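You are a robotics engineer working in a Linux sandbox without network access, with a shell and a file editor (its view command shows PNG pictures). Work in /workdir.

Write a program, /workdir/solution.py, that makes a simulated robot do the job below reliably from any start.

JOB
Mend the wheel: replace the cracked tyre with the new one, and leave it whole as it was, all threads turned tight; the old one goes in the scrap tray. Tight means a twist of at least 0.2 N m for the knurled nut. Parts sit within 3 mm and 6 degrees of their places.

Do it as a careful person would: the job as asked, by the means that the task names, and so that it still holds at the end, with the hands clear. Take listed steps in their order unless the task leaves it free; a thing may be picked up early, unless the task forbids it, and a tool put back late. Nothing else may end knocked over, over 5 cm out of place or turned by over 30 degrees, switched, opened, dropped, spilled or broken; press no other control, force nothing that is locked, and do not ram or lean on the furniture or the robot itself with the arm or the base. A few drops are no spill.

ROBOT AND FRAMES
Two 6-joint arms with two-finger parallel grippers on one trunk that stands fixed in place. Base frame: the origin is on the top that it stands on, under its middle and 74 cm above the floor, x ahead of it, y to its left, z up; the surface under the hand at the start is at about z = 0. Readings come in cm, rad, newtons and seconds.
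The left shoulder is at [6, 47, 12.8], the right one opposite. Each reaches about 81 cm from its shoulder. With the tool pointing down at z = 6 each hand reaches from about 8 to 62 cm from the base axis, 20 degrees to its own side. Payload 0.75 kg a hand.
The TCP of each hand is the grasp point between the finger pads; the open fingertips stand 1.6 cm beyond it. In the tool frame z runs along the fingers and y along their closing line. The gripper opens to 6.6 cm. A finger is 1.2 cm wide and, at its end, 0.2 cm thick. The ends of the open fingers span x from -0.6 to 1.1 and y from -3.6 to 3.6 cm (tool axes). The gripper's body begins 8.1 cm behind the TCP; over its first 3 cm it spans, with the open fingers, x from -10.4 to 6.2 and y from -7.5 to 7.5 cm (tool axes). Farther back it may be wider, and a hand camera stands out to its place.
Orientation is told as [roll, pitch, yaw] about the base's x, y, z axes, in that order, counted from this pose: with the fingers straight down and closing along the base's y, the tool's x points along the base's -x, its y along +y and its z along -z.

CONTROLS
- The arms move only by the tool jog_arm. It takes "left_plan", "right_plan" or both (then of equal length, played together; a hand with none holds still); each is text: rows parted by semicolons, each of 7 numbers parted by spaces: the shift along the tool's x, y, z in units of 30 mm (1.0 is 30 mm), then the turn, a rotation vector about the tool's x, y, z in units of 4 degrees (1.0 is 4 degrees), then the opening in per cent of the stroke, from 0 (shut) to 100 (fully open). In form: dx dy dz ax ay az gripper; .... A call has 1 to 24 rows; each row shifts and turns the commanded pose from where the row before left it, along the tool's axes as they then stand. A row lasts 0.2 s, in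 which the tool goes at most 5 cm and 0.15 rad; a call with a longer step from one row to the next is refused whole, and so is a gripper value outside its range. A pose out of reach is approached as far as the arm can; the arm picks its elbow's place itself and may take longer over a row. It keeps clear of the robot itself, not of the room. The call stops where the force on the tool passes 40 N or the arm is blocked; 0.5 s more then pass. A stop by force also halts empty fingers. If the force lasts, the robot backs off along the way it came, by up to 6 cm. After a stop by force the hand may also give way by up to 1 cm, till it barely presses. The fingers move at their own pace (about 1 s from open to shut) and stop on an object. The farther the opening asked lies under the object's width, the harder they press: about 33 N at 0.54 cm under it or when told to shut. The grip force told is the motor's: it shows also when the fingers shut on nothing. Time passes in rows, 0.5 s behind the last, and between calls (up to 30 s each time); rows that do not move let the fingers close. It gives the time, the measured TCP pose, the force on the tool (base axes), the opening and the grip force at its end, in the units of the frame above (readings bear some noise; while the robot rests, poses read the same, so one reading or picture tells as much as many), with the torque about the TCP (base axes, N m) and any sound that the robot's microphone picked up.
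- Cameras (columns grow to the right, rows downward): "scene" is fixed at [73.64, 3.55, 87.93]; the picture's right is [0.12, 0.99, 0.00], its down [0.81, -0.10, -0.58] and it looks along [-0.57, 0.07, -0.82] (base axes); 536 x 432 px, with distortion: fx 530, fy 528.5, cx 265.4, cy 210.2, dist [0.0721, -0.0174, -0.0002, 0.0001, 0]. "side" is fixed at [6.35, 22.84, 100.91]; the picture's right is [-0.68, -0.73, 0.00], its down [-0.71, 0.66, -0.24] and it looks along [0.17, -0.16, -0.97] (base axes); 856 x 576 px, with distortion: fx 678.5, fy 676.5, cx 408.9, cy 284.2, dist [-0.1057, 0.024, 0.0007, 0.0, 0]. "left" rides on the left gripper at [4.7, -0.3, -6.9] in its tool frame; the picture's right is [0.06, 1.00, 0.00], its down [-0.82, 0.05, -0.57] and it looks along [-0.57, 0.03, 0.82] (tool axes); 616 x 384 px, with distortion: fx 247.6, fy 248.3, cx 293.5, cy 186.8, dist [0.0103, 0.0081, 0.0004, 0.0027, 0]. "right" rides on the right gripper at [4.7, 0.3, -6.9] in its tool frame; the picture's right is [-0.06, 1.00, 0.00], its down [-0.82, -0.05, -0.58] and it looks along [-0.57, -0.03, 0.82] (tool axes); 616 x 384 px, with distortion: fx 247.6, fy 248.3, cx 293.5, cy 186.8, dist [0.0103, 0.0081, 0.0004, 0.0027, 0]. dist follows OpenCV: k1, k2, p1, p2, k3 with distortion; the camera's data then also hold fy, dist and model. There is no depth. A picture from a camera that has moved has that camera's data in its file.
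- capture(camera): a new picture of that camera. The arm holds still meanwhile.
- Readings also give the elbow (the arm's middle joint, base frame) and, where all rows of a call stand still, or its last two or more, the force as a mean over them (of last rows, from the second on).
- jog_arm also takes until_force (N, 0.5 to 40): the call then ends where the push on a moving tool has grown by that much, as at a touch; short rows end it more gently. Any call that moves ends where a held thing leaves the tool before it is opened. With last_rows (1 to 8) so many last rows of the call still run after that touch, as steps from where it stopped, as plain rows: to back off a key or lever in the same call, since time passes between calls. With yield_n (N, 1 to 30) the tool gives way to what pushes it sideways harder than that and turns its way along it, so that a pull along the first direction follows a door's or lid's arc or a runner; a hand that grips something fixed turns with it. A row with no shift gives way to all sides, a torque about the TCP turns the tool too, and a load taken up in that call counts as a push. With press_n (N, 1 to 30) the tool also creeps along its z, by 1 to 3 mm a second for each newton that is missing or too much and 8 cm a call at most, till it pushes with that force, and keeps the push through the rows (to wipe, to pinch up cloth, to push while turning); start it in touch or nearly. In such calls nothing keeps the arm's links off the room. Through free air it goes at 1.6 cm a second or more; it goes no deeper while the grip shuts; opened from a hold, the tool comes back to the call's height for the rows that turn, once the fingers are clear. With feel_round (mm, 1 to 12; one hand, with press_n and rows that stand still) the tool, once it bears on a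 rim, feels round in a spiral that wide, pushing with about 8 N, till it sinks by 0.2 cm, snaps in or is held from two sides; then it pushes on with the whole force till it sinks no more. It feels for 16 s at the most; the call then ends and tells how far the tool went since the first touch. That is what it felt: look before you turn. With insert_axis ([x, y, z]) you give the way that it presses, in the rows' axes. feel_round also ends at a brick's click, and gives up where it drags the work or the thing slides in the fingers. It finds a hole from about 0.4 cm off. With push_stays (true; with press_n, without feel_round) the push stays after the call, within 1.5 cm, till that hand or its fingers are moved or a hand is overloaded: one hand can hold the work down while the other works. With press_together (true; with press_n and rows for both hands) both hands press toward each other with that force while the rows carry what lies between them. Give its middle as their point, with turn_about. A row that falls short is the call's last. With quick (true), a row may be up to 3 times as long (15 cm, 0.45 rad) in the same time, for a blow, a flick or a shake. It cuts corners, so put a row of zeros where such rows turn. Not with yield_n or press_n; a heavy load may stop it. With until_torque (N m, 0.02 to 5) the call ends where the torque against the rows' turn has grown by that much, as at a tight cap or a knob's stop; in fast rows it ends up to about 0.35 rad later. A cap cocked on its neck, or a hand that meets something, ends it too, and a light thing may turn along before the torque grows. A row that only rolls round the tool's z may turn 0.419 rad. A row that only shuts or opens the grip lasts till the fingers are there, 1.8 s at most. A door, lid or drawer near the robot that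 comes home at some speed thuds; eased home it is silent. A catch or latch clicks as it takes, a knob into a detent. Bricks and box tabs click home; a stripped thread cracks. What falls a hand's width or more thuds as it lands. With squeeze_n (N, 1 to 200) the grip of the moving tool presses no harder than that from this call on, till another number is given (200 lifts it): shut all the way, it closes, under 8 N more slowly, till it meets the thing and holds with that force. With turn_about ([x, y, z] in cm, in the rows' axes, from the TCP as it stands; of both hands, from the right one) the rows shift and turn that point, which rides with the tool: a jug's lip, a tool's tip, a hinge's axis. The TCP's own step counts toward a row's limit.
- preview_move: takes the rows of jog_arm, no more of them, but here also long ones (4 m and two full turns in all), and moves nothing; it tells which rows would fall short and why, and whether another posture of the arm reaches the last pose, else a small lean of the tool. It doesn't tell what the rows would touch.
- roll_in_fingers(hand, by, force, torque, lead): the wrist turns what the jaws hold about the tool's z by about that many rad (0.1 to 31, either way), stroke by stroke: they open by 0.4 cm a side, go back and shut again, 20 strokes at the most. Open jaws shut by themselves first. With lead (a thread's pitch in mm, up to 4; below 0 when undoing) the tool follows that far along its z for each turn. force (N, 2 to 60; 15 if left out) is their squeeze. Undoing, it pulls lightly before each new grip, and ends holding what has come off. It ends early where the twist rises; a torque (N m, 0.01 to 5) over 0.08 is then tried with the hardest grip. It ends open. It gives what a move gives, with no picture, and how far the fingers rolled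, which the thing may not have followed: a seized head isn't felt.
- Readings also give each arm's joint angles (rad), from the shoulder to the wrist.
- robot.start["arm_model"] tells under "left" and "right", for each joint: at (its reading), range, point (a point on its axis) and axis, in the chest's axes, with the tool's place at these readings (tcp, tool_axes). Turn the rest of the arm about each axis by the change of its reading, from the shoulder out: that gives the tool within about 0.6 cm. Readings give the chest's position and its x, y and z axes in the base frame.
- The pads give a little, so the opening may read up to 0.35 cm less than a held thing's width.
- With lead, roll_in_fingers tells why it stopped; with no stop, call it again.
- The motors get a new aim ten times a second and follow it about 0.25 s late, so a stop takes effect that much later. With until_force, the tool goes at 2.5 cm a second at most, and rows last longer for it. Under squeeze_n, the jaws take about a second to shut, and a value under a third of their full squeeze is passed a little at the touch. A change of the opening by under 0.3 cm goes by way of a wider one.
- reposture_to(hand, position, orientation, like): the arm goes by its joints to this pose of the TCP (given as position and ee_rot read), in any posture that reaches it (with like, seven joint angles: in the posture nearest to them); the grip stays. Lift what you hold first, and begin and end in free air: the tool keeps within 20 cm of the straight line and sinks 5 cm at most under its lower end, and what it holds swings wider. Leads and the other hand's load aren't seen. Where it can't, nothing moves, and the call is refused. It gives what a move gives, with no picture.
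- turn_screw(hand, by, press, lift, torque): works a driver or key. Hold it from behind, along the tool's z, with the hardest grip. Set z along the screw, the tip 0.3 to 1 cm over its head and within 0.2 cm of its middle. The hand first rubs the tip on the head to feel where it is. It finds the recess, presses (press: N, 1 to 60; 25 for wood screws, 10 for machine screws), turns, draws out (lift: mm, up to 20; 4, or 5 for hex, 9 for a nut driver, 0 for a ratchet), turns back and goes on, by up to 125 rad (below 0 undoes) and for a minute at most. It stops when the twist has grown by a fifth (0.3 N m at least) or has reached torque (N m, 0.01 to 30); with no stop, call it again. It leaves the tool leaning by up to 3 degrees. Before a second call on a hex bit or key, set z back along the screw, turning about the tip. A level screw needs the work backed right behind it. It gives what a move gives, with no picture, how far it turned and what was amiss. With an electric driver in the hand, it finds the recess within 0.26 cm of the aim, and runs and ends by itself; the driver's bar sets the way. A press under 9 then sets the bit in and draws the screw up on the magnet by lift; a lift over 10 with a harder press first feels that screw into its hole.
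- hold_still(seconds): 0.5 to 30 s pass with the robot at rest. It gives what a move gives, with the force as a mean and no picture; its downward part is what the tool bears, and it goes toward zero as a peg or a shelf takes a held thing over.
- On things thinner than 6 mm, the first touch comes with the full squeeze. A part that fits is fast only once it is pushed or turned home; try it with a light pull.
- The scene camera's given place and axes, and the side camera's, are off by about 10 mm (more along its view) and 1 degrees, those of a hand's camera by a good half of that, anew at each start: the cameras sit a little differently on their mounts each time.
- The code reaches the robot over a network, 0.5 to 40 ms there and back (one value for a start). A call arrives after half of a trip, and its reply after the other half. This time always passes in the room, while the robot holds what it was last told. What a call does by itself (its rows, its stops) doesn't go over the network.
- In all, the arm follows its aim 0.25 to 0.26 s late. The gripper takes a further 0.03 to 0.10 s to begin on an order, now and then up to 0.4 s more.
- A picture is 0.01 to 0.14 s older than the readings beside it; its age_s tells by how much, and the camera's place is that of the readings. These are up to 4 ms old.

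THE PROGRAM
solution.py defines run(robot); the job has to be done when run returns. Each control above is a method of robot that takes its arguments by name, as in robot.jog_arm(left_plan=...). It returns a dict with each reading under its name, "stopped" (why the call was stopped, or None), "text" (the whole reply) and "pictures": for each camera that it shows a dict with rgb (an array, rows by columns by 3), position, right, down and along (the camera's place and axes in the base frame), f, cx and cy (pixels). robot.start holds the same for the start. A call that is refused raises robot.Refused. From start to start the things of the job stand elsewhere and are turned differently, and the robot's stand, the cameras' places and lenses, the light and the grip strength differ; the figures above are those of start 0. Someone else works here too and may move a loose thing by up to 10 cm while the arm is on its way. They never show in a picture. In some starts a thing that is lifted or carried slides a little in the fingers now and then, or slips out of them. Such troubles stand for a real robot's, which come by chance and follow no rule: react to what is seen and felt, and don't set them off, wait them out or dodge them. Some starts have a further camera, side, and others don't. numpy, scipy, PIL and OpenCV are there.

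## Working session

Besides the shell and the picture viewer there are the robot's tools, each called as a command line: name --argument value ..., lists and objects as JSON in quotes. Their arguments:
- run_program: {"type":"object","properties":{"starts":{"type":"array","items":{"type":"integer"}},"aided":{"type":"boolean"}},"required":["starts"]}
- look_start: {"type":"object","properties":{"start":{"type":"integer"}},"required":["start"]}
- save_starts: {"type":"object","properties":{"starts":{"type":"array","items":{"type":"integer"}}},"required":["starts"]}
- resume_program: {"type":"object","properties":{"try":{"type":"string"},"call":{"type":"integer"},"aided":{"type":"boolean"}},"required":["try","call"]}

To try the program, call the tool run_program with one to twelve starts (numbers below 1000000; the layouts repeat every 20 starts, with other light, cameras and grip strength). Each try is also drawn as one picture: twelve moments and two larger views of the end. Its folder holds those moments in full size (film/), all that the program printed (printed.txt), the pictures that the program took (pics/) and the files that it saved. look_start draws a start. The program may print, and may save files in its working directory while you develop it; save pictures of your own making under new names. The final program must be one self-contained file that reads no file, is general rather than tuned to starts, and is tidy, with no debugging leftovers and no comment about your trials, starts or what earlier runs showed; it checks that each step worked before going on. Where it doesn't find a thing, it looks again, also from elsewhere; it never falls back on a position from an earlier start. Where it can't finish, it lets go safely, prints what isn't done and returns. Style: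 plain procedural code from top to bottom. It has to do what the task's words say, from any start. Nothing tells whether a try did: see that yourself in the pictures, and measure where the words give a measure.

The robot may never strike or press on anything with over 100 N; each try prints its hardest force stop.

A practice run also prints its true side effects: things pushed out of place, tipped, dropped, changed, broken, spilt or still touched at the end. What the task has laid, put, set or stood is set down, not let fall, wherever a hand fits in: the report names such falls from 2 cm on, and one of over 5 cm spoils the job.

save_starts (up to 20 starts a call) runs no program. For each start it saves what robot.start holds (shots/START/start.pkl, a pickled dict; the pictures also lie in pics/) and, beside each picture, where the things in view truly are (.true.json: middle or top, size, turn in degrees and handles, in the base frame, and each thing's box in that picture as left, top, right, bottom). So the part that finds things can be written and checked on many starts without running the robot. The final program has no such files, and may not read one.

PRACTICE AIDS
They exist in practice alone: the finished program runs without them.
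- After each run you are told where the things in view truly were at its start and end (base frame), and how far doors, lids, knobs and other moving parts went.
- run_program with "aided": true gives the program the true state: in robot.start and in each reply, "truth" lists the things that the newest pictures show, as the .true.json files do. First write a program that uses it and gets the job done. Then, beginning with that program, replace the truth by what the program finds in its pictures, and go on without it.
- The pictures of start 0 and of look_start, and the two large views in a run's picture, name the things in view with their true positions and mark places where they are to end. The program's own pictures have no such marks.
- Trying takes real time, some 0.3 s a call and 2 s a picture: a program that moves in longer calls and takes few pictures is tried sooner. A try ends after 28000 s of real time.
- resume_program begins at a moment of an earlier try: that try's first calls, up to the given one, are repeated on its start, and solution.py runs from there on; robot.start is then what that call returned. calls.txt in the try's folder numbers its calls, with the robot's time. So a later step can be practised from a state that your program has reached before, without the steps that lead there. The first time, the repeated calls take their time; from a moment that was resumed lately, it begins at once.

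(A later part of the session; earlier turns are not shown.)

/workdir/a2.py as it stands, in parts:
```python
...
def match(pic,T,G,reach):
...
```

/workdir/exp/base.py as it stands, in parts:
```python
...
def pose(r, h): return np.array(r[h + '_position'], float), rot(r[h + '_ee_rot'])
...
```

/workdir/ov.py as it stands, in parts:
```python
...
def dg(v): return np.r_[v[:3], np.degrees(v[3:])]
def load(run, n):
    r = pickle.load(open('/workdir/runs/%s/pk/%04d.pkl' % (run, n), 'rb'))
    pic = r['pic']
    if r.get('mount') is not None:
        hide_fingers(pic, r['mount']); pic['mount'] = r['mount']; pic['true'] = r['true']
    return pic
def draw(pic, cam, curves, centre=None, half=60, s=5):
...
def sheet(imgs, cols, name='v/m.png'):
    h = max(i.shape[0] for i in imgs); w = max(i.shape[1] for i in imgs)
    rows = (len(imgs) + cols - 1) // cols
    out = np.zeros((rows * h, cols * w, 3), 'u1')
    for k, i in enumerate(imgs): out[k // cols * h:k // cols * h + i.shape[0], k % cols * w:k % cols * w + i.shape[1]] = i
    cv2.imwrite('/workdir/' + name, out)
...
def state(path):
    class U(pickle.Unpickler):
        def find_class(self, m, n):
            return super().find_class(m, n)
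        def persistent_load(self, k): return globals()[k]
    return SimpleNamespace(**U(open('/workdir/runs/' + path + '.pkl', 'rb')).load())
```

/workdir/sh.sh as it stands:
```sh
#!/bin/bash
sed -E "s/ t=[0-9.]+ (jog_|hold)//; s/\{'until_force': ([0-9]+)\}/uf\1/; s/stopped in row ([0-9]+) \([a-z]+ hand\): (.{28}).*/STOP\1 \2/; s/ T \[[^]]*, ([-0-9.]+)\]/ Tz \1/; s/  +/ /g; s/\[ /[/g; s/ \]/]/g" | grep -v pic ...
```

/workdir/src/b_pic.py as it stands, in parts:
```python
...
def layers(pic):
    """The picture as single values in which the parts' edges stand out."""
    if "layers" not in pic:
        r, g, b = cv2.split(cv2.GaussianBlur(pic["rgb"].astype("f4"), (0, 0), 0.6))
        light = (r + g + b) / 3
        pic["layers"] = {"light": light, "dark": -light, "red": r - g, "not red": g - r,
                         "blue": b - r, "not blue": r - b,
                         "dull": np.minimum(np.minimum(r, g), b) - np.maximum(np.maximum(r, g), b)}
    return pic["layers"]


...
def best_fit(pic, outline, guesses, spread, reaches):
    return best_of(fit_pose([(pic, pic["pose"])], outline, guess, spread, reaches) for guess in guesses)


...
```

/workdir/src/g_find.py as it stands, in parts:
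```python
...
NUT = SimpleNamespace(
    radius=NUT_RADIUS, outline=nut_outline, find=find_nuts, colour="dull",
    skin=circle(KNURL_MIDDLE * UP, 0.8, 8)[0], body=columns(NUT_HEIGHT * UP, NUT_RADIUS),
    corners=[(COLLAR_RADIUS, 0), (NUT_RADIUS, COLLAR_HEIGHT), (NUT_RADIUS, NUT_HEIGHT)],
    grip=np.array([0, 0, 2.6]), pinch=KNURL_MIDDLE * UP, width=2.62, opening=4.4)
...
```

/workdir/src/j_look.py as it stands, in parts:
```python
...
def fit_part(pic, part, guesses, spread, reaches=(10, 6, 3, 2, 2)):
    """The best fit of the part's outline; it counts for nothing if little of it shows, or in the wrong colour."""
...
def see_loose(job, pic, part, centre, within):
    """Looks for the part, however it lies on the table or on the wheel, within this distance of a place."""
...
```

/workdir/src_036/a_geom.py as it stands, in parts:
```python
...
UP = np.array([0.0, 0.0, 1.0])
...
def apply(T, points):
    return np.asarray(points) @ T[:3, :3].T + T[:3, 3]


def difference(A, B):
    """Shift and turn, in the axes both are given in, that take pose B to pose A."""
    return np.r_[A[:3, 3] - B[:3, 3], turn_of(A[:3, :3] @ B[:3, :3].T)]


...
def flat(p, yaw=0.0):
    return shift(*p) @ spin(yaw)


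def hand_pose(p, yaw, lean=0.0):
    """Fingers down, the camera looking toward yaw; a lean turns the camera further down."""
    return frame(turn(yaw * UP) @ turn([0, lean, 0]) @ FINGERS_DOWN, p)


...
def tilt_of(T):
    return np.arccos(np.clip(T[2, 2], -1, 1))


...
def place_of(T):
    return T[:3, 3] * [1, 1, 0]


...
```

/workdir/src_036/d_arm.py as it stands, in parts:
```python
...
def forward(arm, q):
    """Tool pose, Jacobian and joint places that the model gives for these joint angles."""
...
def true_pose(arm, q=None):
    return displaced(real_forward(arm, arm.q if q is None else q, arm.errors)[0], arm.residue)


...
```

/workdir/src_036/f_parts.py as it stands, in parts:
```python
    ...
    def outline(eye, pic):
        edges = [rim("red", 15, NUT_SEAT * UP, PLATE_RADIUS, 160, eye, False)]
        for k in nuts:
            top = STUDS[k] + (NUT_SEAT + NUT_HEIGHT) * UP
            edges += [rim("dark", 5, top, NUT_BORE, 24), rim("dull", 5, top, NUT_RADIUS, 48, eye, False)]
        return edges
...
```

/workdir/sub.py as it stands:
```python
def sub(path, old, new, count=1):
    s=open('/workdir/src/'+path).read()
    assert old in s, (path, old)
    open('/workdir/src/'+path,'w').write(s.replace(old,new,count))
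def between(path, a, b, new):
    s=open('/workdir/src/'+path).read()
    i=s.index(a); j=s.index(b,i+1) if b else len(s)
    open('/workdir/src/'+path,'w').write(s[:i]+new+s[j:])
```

```bash
cd /workdir && cat > t16.py <<'EOF'
from ov import *
import sys
run, st = sys.argv[1:3]; ns=[int(a) for a in sys.argv[3:]]
job=state(run+'/'+st); part=min([p for p in job.nuts if not p.fitted or p.pose[2,3]>9.5], key=lambda p: -p.pose[2,3]); ims=[]; ims2=[]
for n in ns:
    pic=load(run,n); ok=see_loose(job,pic,part,place_of(part.pose),12)
    E=part.kind.outline(apply(inv(part.pose),pic['pose'][:3,3]),pic)
    ims.append(draw(pic,pic['pose'],[(apply(part.pose,e.points),G) for e in E],apply(part.pose,1.5*UP),50,4))
    p2=dict(pic); L=layers(pic)['dull']; p2['rgb']=np.repeat(np.clip(255+L*6,0,255).astype('u1')[...,None],3,2)
    ims2.append(draw(p2,pic['pose'],[],apply(part.pose,1.5*UP),50,4))
sheet(ims+ims2,len(ns))
EOF
python3 t16.py 044_start36 drop483 487 489 492 523 | grep found
```

```text
   found nut 82 0.69 [37.288 29.007  0.847] tilt 72.4
   found nut 84 0.71 [37.263 29.096  1.22 ] tilt 72.4
   found nut 77 0.69 [37.266 29.127  1.028] tilt 73.5
```

View /workdir/v/m.png

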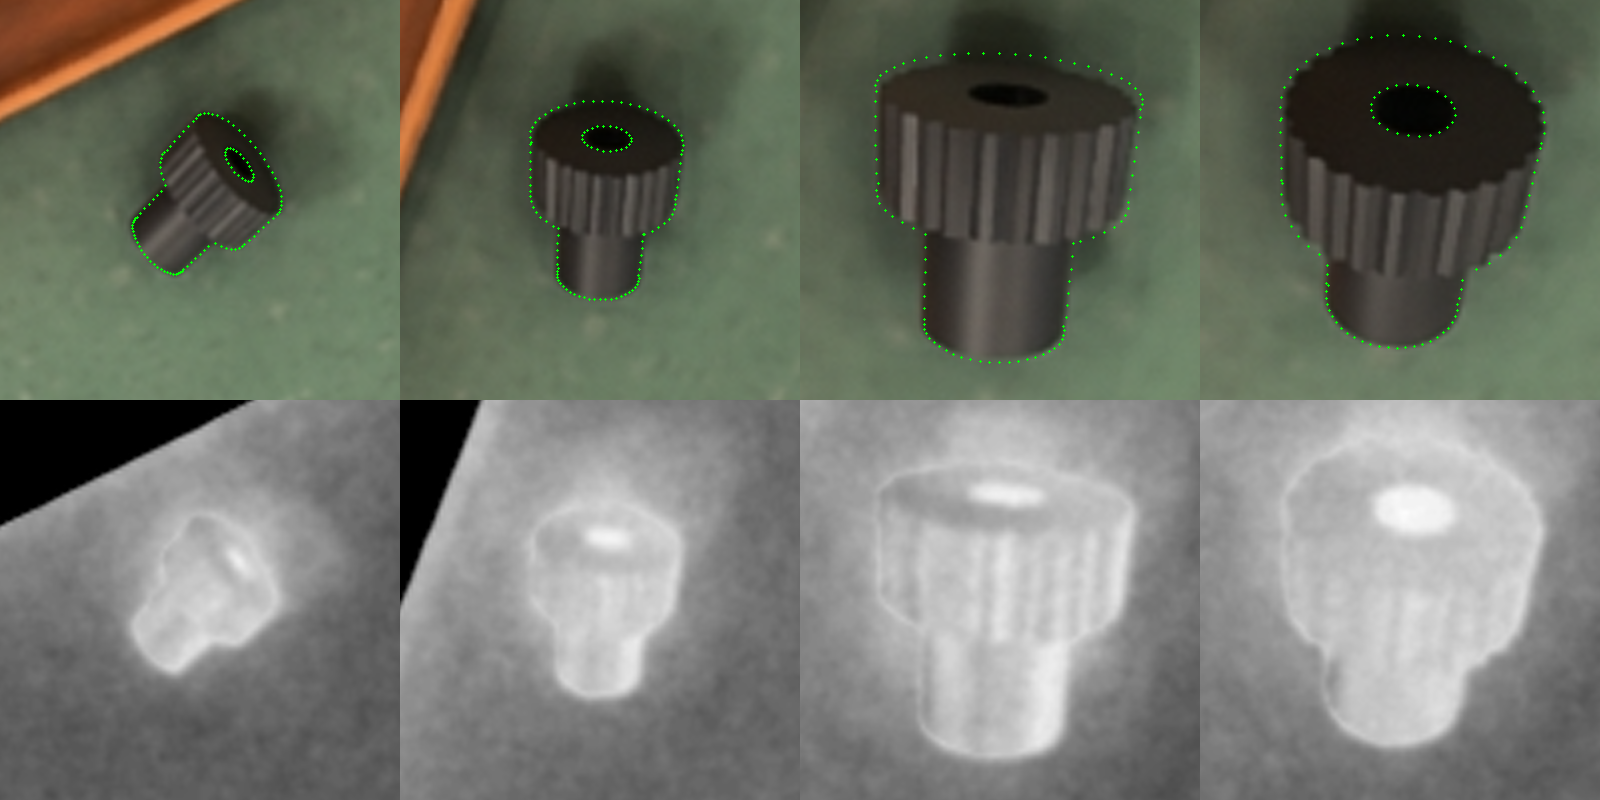

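```bash
cd /workdir && cat > t17.py <<'EOF'
from ov import *
import re,sys
def say(*a): pass
cases=[]
for d in sorted(glob.glob('runs/036_*')+glob.glob('runs/044_*')+glob.glob('runs/034_*')):
    L=open(d+'/dbg.txt').read().split('\n')
    for a,b in zip(L,L[1:]):
        m=re.match(r'#(\d+) picture',a); k=re.match(r' +see nut (\d+) ([\d.]+) \[(.*)\] tilt (.*)',b)
        if m and k and float(k[4])<4: cases.append((d[5:],int(m[1]),np.array(k[3].split(),float)))
print(len(cases))
part=SimpleNamespace(kind=NUT)
def variants(pic):
    r,g,b=cv2.split(cv2.GaussianBlur(pic["rgb"].astype("f4"),(0,0),0.6)); light=(r+g+b)/3
    return {'old':np.minimum(np.minimum(r,g),b)-np.maximum(np.maximum(r,g),b),
            'new':-np.maximum(g-r,r-g-25),
            'new+b':-np.maximum(g-(r+b)/2,np.maximum(r-g,b-g)-25),
            'new+l':-np.maximum(g-r,r-g-25)-0.15*light,
            'new+l3':-np.maximum(g-r,r-g-25)-0.3*light}
res={}
for run,n,p in cases:
    pic=load(run,n); layers(pic)
    for name,L in variants(pic).items():
        pic['layers']['dull']=L
        fit=fit_part(pic,part,[flat(p+[0.1,-0.1,0.1])],[0.3,0.3,0.3,0.025,0.025,0.1])
        z=fit.pose[2,3]-(9.3 if p[2]>5 else 0)
        res.setdefault((p[2]>5,name),[]).append((fit.share,z,np.degrees(tilt_of(fit.pose))))
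for k,v in sorted(res.items()):
    v=np.array(v); print(k,len(v),'share pct',np.percentile(v[:,0],[1,5,25,50]),'z mean %.2f sd %.2f'%(v[:,1].mean(),v[:,1].std()),'tilt %.2f'%v[:,2].mean())
EOF
time python3 t17.py
```

```text
302
(np.False_, 'new') 223 share pct [0.654 0.722 0.862 0.922] z mean -0.02 sd 0.13 tilt 0.49
(np.False_, 'new+b') 223 share pct [0.619 0.738 0.876 0.933] z mean -0.02 sd 0.13 tilt 0.51
(np.False_, 'new+l') 223 share pct [0.741 0.806 0.898 0.949] z mean 0.01 sd 0.13 tilt 0.53
(np.False_, 'new+l3') 223 share pct [0.727 0.797 0.888 0.948] z mean 0.02 sd 0.13 tilt 0.53
(np.False_, 'old') 223 share pct [0.554 0.728 0.847 0.915] z mean 0.03 sd 0.15 tilt 0.46
(np.True_, 'new') 79 share pct [0.864 0.885 0.958 0.979] z mean 0.07 sd 0.06 tilt 0.49
(np.True_, 'new+b') 79 share pct [0.877 0.893 0.946 0.969] z mean 0.10 sd 0.07 tilt 0.43
(np.True_, 'new+l') 79 share pct [0.862 0.875 0.955 0.979] z mean 0.07 sd 0.06 tilt 0.49
(np.True_, 'new+l3') 79 share pct [0.857 0.867 0.948 0.978] z mean 0.08 sd 0.06 tilt 0.49
(np.True_, 'old') 79 share pct [0.868 0.897 0.962 0.98 ] z mean 0.05 sd 0.06 tilt 0.54
real	0m20.901s
user	0m19.366s
sys	0m0.661s
```

```bash
cd /workdir && cat > t18.py <<'EOF'
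from ov import *
import re,sys
def say(*a): pass
cases=[]
for d in sorted(glob.glob('runs/036_*')+glob.glob('runs/044_*')):
    L=open(d+'/dbg.txt').read().split('\n')
    for a,b in zip(L,L[1:]):
        m=re.match(r'#(\d+) picture',a); k=re.match(r' +held nut (\d+) ([\d.]+) \[(.*)\] tilt (.*)',b)
        if m and k and float(k[4])<6: cases.append((d[5:],int(m[1])))
print(len(cases))
res=[]
for run,n in cases:
    pic=load(run,n); layers(pic); pic['pose']=pic['mount']; out=[]
    r,g,b=cv2.split(cv2.GaussianBlur(pic["rgb"].astype("f4"),(0,0),0.6)); light=(r+g+b)/3
    for L in (pic['layers']['dull'], -np.maximum(g-r,r-g-25)-0.15*light):
        pic['layers']['dull']=L
        T=inv(hand_pose([0,0,2.6],0))
        for _ in range(2):
            fit=best_fit(pic,nut_outline,[T],[0.4,0.4,0.4,0.12,0.12,0.1],(10,6,3,2,2)); T=fit.pose
        out.append(fit)
    res.append(np.r_[out[0].share,out[1].share,dg(difference(out[1].pose,out[0].pose))[:5], out[0].pose[1,3], out[1].pose[1,3], np.degrees(out[0].pose[1,2]), np.degrees(out[1].pose[1,2])])
res=np.array(res); print(np.percentile(res,[1,5,25,50,75,95,99],axis=0))
EOF
time python3 t18.py
```

```text
370
[[ 0.676  0.702 -0.073 -0.03  -0.057 -0.883 -0.553 -0.039 -0.031 -1.344 -1.466]
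 [ 0.74   0.769 -0.018 -0.016 -0.04  -0.352 -0.293 -0.026 -0.026 -0.819 -0.884]
 [ 0.825  0.844 -0.004 -0.003 -0.015 -0.062 -0.11  -0.01  -0.01  -0.305 -0.273]
 [ 0.892  0.897  0.002  0.    -0.006  0.001 -0.033  0.001  0.002 -0.012 -0.006]
 [ 0.935  0.94   0.007  0.003  0.005  0.073  0.076  0.012  0.01   0.243  0.214]
 [ 0.984  0.985  0.019  0.016  0.038  0.344  0.332  0.03   0.032  0.754  0.752]
 [ 1.     1.     0.035  0.038  0.201  0.676  0.979  0.053  0.056  1.238  1.163]]
real	0m18.541s
user	0m17.110s
sys	0m0.606s
```

```bash
cd /workdir && python3 - <<'EOF'
from sub import *
sub('b_pic.py', '''                         "blue": b - r, "not blue": r - b,
                         "dull": np.minimum(np.minimum(r, g), b) - np.maximum(np.maximum(r, g), b)}''',
'''                         "blue": b - r, "not blue": r - b, "dull": np.minimum(r - g, g - r + 25) - 0.15 * light}''')
EOF
grep -n -E "SEARCH|ASTRAY|NOTE|  tray" runs/044_start29/dbg.txt | python3 -c "
import sys,re
for l in sys.stdin:
    t=re.findall(r\"\('(?:scrap tra|cracked t)', [^)]*\)\",l); print(l.split('[(')[0].strip()[:110], *t)
"; echo; awk '/askew/{c++} c>=1' runs/044_start27/dbg.txt | grep -v "cand \|down" | ./sh.sh 135 | head -30
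```

```text
225:   ASTRAY plate ('cracked t', [26.5, 0.5, 7.3], -90.0, 0) ('scrap tra', [29.0, 28.5, 1.5], -90.0, 0)
229:   SEARCH plate ('cracked t', [26.5, 0.5, 7.3], -90.0, 0) ('scrap tra', [29.0, 28.5, 1.5], -90.0, 0)
284:   tray 80 1.00 [28.14 28.74 -0.11 -0.14 -0.01  0.23] [0.01 0.03]
302:   ASTRAY cracked tyre ('cracked t', [28.6, 10.2, 5.8], -57.0, 38) ('scrap tra', [28.9, 32.3, 1.5], -91.0, 0)
306:   SEARCH cracked tyre ('cracked t', [28.6, 10.2, 5.8], -57.0, 38) ('scrap tra', [28.9, 32.3, 1.5], -91.0, 0)
336:   ASTRAY cracked tyre ('cracked t', [20.9, 16.7, 1.9], -57.0, 177) ('scrap tra', [29.4, 34.0, 1.5], -93.0, 0)
340:   SEARCH cracked tyre ('cracked t', [20.9, 16.7, 1.9], -57.0, 177) ('scrap tra', [29.4, 34.0, 1.5], -93.0, 0)
373:   ASTRAY cracked tyre ('cracked t', [21.8, 16.9, 1.9], -56.0, 177) ('scrap tra', [29.4, 34.0, 1.5], -93.0, 0)
377:   SEARCH cracked tyre ('cracked t', [21.8, 16.9, 1.9], -56.0, 177) ('scrap tra', [29.4, 34.0, 1.5], -93.0, 0)
407:   ASTRAY cracked tyre ('cracked t', [21.5, 16.9, 1.9], -55.0, 177) ('scrap tra', [29.4, 34.0, 1.5], -93.0, 0)
411:   SEARCH cracked tyre ('cracked t', [21.5, 16.9, 1.9], -55.0, 177) ('scrap tra', [29.4, 34.0, 1.5], -93.0, 0)
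440:   ASTRAY cracked tyre ('cracked t', [21.5, 17.1, 1.9], -55.0, 177) ('scrap tra', [29.4, 34.0, 1.5], -93.0, 0)
444:   SEARCH cracked tyre ('cracked t', [21.5, 17.1, 1.9], -55.0, 177) ('scrap tra', [29.4, 34.0, 1.5], -93.0, 0)
475:   tray 1 0.06 [28.54 28.73  0.    0.   -0.   -1.07] [ 29.51 999.56]
494:   NOTE tray missed
519:   tray 104 1.00 [28.63 34.17 -0.12 -0.15 -0.03 -3.48] [0.02 0.01]
520:   ASTRAY cracked tyre []
523:   SEARCH cracked tyre []
553:   tray 16 1.00 [28.64 34.19  0.   -0.   -0.   -3.33] [361.36   0.14]
905:   SEARCH nut ('cracked t', [29.4, 33.8, 1.9], 125.0, 180) ('scrap tra', [29.5, 33.9, 1.5], -94.0, 0)
929:   NOTE askew nut 131.45780674695075
950:   SEARCH nut ('cracked t', [29.4, 33.8, 1.9], 125.0, 180) ('scrap tra', [29.5, 33.9, 1.5], -94.0, 0)
963:   ASTRAY nut ('cracked t', [29.4, 33.8, 1.9], 125.0, 180) ('scrap tra', [29.5, 33.9, 1.5], -94.0, 0)
966:   SEARCH nut ('cracked t', [29.4, 33.8, 1.9], 125.0, 180) ('scrap tra', [29.5, 33.9, 1.5], -94.0, 0)
989:   NOTE askew nut 51.663044969785176
1011:   SEARCH nut ('cracked t', [29.4, 33.8, 1.9], 125.0, 180) ('scrap tra', [29.5, 33.9, 1.5], -94.0, 0)
1032:   ASTRAY nut ('cracked t', [29.4, 33.8, 1.9], 125.0, 180) ('scrap tra', [29.5, 33.9, 1.5], -94.0, 0)
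1035:   SEARCH nut ('cracked t', [29.4, 33.8, 1.9], 125.0, 180) ('scrap tra', [29.5, 33.9, 1.5], -94.0, 0)

 NOTE askew nut 53.03409454652267
#388 l [47.11 47.88 17.25] yaw 2.3 lean [20.4 0.8] F [1.1 -0.4 -2.7] Tz -0.02 gap 2.51 33.6 
#389 l [48.47 48.29 17.34] yaw 29.1 lean [-30.9 -18.5] F [-6.6 -0.6 -1.5] Tz 0.02 gap 2.51 33.1 
#390 l [48.03 48.1 6.86] yaw 28.7 lean [-30.8 -18.9] F [1.1 -0.4 1.5] Tz 0.02 gap 2.51 33.2 
 held nut 55 0.98 [-0.04 -0.02 0.05 0.39 -0.08 0.37] tilt 53.1
#392 l [48.27 48.14 3.82] yaw 29.5 lean [-31.3 -18.4] F [0.8 0.8 1.5] Tz 0.02 gap 2.51 33.0 
#393 l [48.19 48.13 3.38] yaw 29.5 lean [-31.1 -18.1] F [1.8 1.5 1.1] Tz 0.03 gap 2.51 33.1 
#394 l [48.2 48.14 3.29] yaw 29.4 lean [-31. -18.2] F [0.7 0.2 4.4] Tz -0.03 gap 2.51 33.0 
#395 l [48.2 48.14 3.27] yaw 29.4 lean [-31. -18.2] F [1.7 1.4 10.2] Tz -0.04 gap 2.51 33.1 
#396 l [48.21 48.13 3.29] yaw 29.5 lean [-31.1 -18.1] F [0.9 0.5 1.3] Tz 0.06 gap 2.51 33.1 
#397 l [48.21 48.15 3.29] yaw 29.5 lean [-31.1 -18.] F [0.3 0.2 -1.2] Tz -0.03 gap 4.43 0.0 
#398 l [50.62 49.58 6.71] yaw 29.3 lean [-31.1 -17.9] F [-6.3 -1.7 0.2] Tz 0.0 gap 4.43 0.0 
 see nut 29 0.29 [48.26 48.14 0.48] tilt 14.1
 SEARCH nut [('new tyre', [26.6, 5.5, 7.3], 110.0, 0), ('clamp pla', [26.6, 5.4, 9.9], -90.0, 0), ('knurled n', [44.8, 49.0, 1.4], -75.
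#401 l [50.7 49.51 15.57] yaw 29.2 lean [-31.3 -18.2] F [1.5 0.4 -3.1] Tz 0.02 gap 4.43 0.1 
#402 l [44.71 47.9 20.22] yaw 2.2 lean [0.5 0.6] F [5. -0.5 0.7] Tz 0.03 gap 6.58 0.0 
 found nut 74 0.82 [48.33 48.17 0.84] tilt 14.0
 ASTRAY nut [('new tyre', [26.6, 5.5, 7.3], 110.0, 0), ('clamp pla', [26.6, 5.4, 9.9], -90.0, 0), ('knurled n', [44.8, 49.0, 1.4], -75.
#405 l [44.68 47.93 20.25] yaw 2.1 lean [0.5 0.8] F [5.5 0.5 0.4] Tz 0.02 gap 4.41 0.1 
STATE drop405 after call 405
 SEARCH nut [('new tyre', [26.6, 5.5, 7.3], 110.0, 0), ('clamp pla', [26.6, 5.4, 9.9], -90.0, 0), ('knurled n', [44.8, 49.0, 1.4], -75.
#407 l [45.32 47.98 19.99] yaw 2.0 lean [-0.2 -0.2] F [-3.8 -0.2 -2.9] Tz -0.04 gap 6.59 0.0 
 found nut 75 0.83 [48.41 48.15 0.79] tilt 14.0
 grip left [47.87 47.84 3.31] yaw 0 lean 14 23.8
#409 l [47.98 47.91 16.16] yaw 0.6 lean [0.2 0.2] F [-1.9 -0.9 0.5] Tz 0.01 gap 4.41 0.1 
 found nut 73 0.89 [48.38 48.2 0.84] tilt 13.7
 grip left [47.85 47.91 3.36] yaw -0 lean 14 23.8
#411 l [47.15 47.47 16.] yaw -2.0 lean [11.8 6.4] F [5.9 -0.2 -0.5] Tz 0.01 gap 4.41 0.1 
#412 l [47.04 47.54 7.37] yaw -1.2 lean [12.1 6.7] F [0.3 0.6 1.8] Tz 0.03 gap 4.41 0.0 
 see nut 42 0.47 [48.24 48.28 0.69] tilt 13.8
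```

```bash
cd /workdir && grep -n -E "ASTRAY|=====|thud" runs/044_start27/dbg.txt | cut -c1-110 | tail -4; n=$(grep -n ASTRAY runs/044_start27/dbg.txt | tail -1 | cut -d: -f1); sed -n "$((n-14)),$((n+1))p" runs/044_start27/dbg.txt | ./sh.sh 200; sed -n "$n,\$p" runs/044_start27/dbg.txt | grep -B3 -A0 -E "cand [0-9]+ 0.[6-9]" | grep -v "cand [0-9]* 0.[0-5]" | sed -E 's/ lean.*//' | head -40
```

```text
441:   ASTRAY new tyre [('new tyre', [20.5, -11.7, 1.5], 140.0, 0), ('clamp pla', [7.2, 18.6, 1.1], -120.0, 0)
521:===== fit the plate
580:===== fit and tighten the nuts
624:   ASTRAY nut [('new tyre', [26.6, 5.5, 7.3], 110.0, 0), ('clamp pla', [26.6, 5.4, 9.9], -90.0, 0), ('knur
 down [-0. 0.02 0.42]
#395 l [48.2 48.14 3.27] yaw 29.4 lean [-31. -18.2] F [1.7 1.4 10.2] Tz -0.04 gap 2.51 33.1 
 down [-0. 0.02 0.4]
#396 l [48.21 48.13 3.29] yaw 29.5 lean [-31.1 -18.1] F [0.9 0.5 1.3] Tz 0.06 gap 2.51 33.1 
#397 l [48.21 48.15 3.29] yaw 29.5 lean [-31.1 -18.] F [0.3 0.2 -1.2] Tz -0.03 gap 4.43 0.0 
#398 l [50.62 49.58 6.71] yaw 29.3 lean [-31.1 -17.9] F [-6.3 -1.7 0.2] Tz 0.0 gap 4.43 0.0 
 see nut 29 0.29 [48.26 48.14 0.48] tilt 14.1
 SEARCH nut [('new tyre', [26.6, 5.5, 7.3], 110.0, 0), ('clamp pla', [26.6, 5.4, 9.9], -90.0, 0), ('knurled n', [44.8, 49.0, 1.4], -75.0, 0), ('knurled n', [36.9, 49.9, 1.4], 144.0, 0), ('knurled n', 
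#401 l [50.7 49.51 15.57] yaw 29.2 lean [-31.3 -18.2] F [1.5 0.4 -3.1] Tz 0.02 gap 4.43 0.1 
#402 l [44.71 47.9 20.22] yaw 2.2 lean [0.5 0.6] F [5. -0.5 0.7] Tz 0.03 gap 6.58 0.0 
 cand 74 0.82 [48.33 48.17 0.84] tilt 14.0
 found nut 74 0.82 [48.33 48.17 0.84] tilt 14.0
 ASTRAY nut [('new tyre', [26.6, 5.5, 7.3], 110.0, 0), ('clamp pla', [26.6, 5.4, 9.9], -90.0, 0), ('knurled n', [44.8, 49.0, 1.4], -75.0, 0), ('knurled n', [36.9, 49.9, 1.4], 144.0, 0), ('knurled n', 
#405 l [44.68 47.93 20.25] yaw 2.1 lean [0.5 0.8] F [5.5 0.5 0.4] Tz 0.02 gap 4.41 0.1 
   SEARCH nut [('new tyre', [26.6, 5.5, 7.3], 110.0, 0), ('clamp pla', [26.6, 5.4, 9.9], -90.0, 0), ('knurled n', [44.8, 49.0, 1.4], -75.0, 0), ('knurled n', [36.9, 49.9, 1.4], 144.0, 0), ('knurled n', [-1.3, -6.5, 1.2], 91.0, 74), ('cracked t', [29.1, 33.6, 1.9], -73.0, 0), ('scrap tra', [28.9, 33.7, 1.5], -90.0, 0), ('induction', [21.5, -80.0, 14.3], -90.0, 0)]
#407 t=636.8 jog_ l [45.32 47.98 19.99] yaw 2.0
#408 picture left
     cand 75 0.83 [48.41 48.15  0.79] tilt 14.0
--
   grip left [47.87 47.84  3.31] yaw 0
#409 t=638.5 jog_ l [47.98 47.91 16.16] yaw 0.6
#410 picture left
     cand 73 0.89 [48.38 48.2   0.84] tilt 13.7
--
#414 t=643.6 jog_ l [47.06 47.44 15.88] yaw -1.4
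#415 t=645.0 jog_ l [47.86 47.92 16.05] yaw 0.1
#416 picture left
     cand 77 0.93 [48.42 48.19  0.77] tilt 13.5
--
#503 t=772.5 jog_ l [33.17  4.49 15.95] yaw 3.7
#504 t=776.3 jog_ l [39.5  48.74 15.3 ] yaw 6.9
#505 picture left
     cand 81 0.91 [39.98 48.87  0.59] tilt 0.6
--
     cand 115 0.97 [27.09  8.25  9.26] tilt 0.5
--
#610 t=939.8 jog_ r [ 27.14 -19.53  20.05] yaw 145.9
#611 picture right
     cand 50 0.67 [22.48 -1.85  1.32] tilt 89.9
     cand 38 0.69 [24.37 -2.36  0.82] tilt 71.9
--
#618 t=959.7 jog_ r [ 21.36 -12.29  19.98] yaw -145.6
#619 picture right
     cand 39 0.67 [24.34 -3.55  0.78] tilt 71.9
--
     cand 42 0.81 [32.57  4.69  9.41] tilt 0.5
--
#635 picture right
     cand 39 0.65 [42.27 14.91  0.85] tilt 72.1
--
     cand 105 0.91 [27.1   8.26  9.24] tilt 0.5
     cand 46 0.98 [33.04  4.7   9.33] tilt 0.2
--
     cand 83 0.97 [33.08  4.73  9.32] tilt 0.9
```

```bash
cd /workdir && for s in 25 26 31; do awk '/TESTDROP/{c++} c>=1' runs/044_start$s/dbg.txt | grep -E "found|STATE|grip|picture|see " | tr '\n' '|' | cut -c1-600; echo; done; python3 - <<'EOF'
import pickle, cv2, numpy as np, glob
ims=[]
for s in (25,26,31):
    fs=sorted(glob.glob(f'/workdir/runs/044_start{s}/pk/*.pkl'))
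    ims.append(pickle.load(open(fs[-1],'rb'))['pic']['rgb'][:,:,::-1])
    ims.append(cv2.resize(cv2.imread(sorted(glob.glob(f'/workdir/runs/044_start{s}/film/*.png'))[-1]),(616,384)))
cv2.imwrite('/workdir/v/m.png', np.vstack([np.hstack(ims[i:i+2]) for i in (0,2,4)]))
EOF
```

```text
STATE drop64 after call 64|#67 picture left|   found nut 75 0.66 [31.81 -4.37  2.59] tilt 179.9|   grip left [32.01 -4.6   1.8 ] yaw -48 lean 0 -77.4|#69 picture left|   found nut 63 0.67 [32.17 -4.12  2.5 ] tilt 179.2|

STATE drop116 after call 116|#119 picture right|   found nut 98 0.78 [20.19 -6.29  0.86] tilt 72.5|

STATE drop69 after call 69|#72 picture left|#74 picture left|#77 picture left|   found nut 86 0.69 [21.36 14.33  1.28] tilt 90.0|
```

View /workdir/v/m.png

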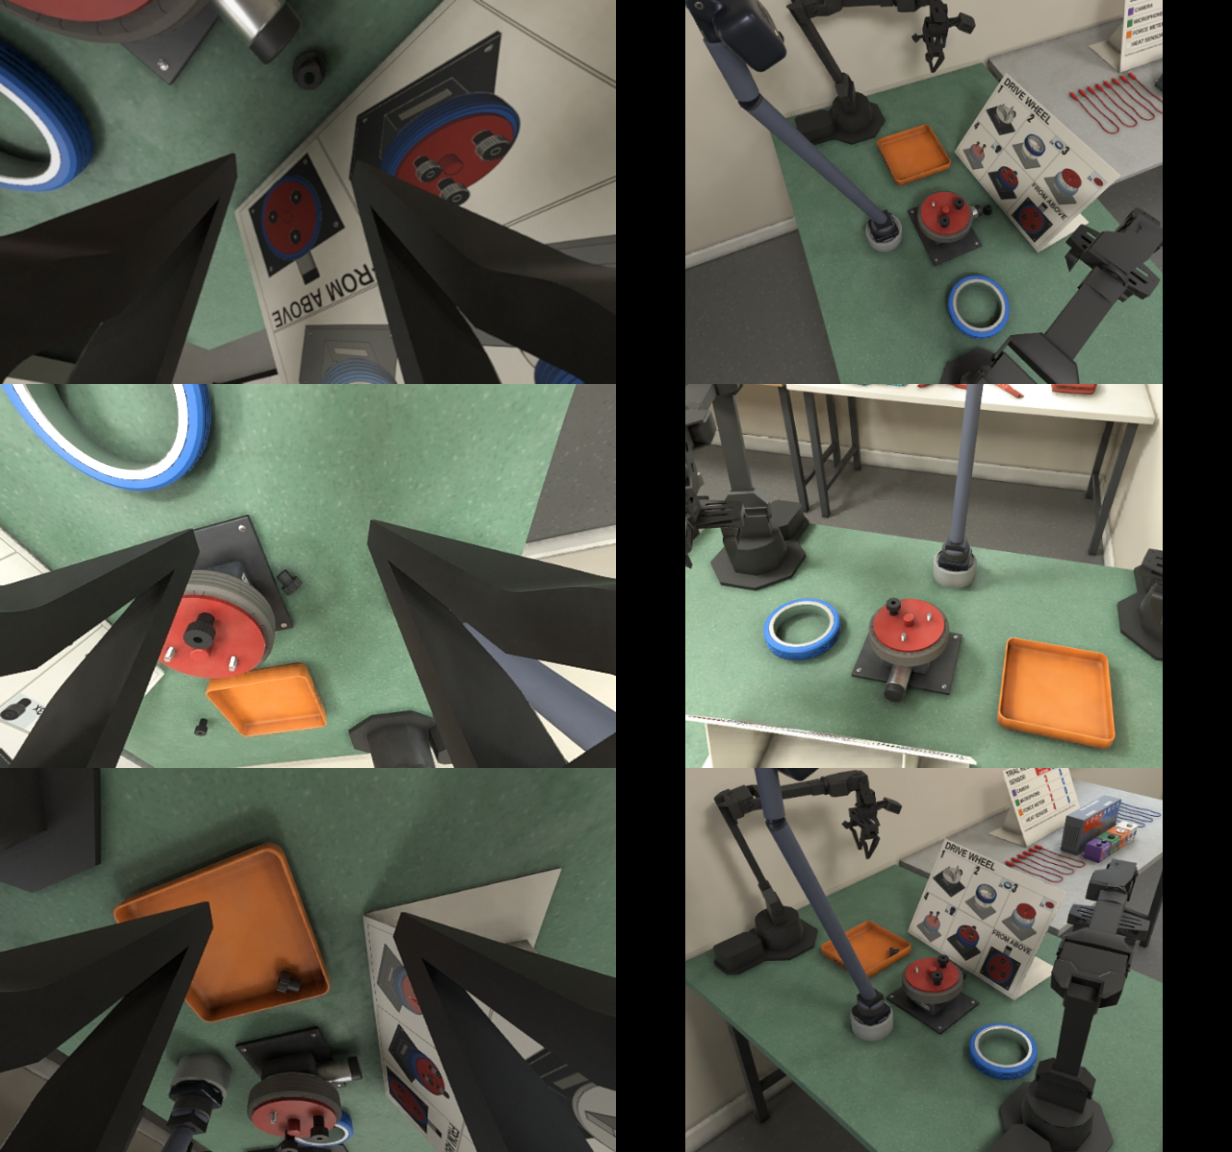

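```bash
cd /workdir && cat > t19.py <<'EOF'
from ov import *
import re
W={0:(31.5,5.5),13:(31.5,5.5),1:(31.5,-4.5),14:(31.5,-4.5),18:(31.5,.5),19:(31.5,.5),3:(26.5,5.5),7:(26.5,5.5),17:(26.5,5.5),4:(26.5,-4.5),6:(26.5,-4.5),8:(26.5,-4.5),12:(26.5,-4.5),9:(26.5,.5),2:(21.5,.5),16:(21.5,.5),10:(21.5,-4.5),15:(21.5,-4.5),5:(16.5,-4.5),11:(16.5,-4.5)}
R=[]
for d in sorted(glob.glob('runs/036_*')+glob.glob('runs/044_*')):
    s=int(d.split('start')[1]); job=state(d[5:]+'/step1')
    off=job.wheel[:2,3]-W[s%20]; e=[a.errors[6:8] for a in job.arms.values()]
    rd=np.mean([(true_pose(a,a.sightings[0][0])[:2,3]-forward(a,a.sightings[0][0])[0][:2,3]) for a in job.arms.values()],0)
    R.append(np.r_[off,np.mean(e,0)-off,e[0]-off,e[1]-off,rd-off])
print(np.sqrt((np.array(R)**2).mean(0)), np.abs(R).max(0), np.mean(R,0),sep='\n')
EOF
python3 t19.py
```

```text
[1.714 1.088 0.513 0.198 0.733 0.373 0.616 0.334 0.291 0.423]
[4.311 2.303 1.196 0.445 1.615 1.004 1.257 0.791 0.572 1.43 ]
[ 0.495 -0.141 -0.25   0.046 -0.328 -0.065 -0.171  0.156  0.004 -0.02 ]
```

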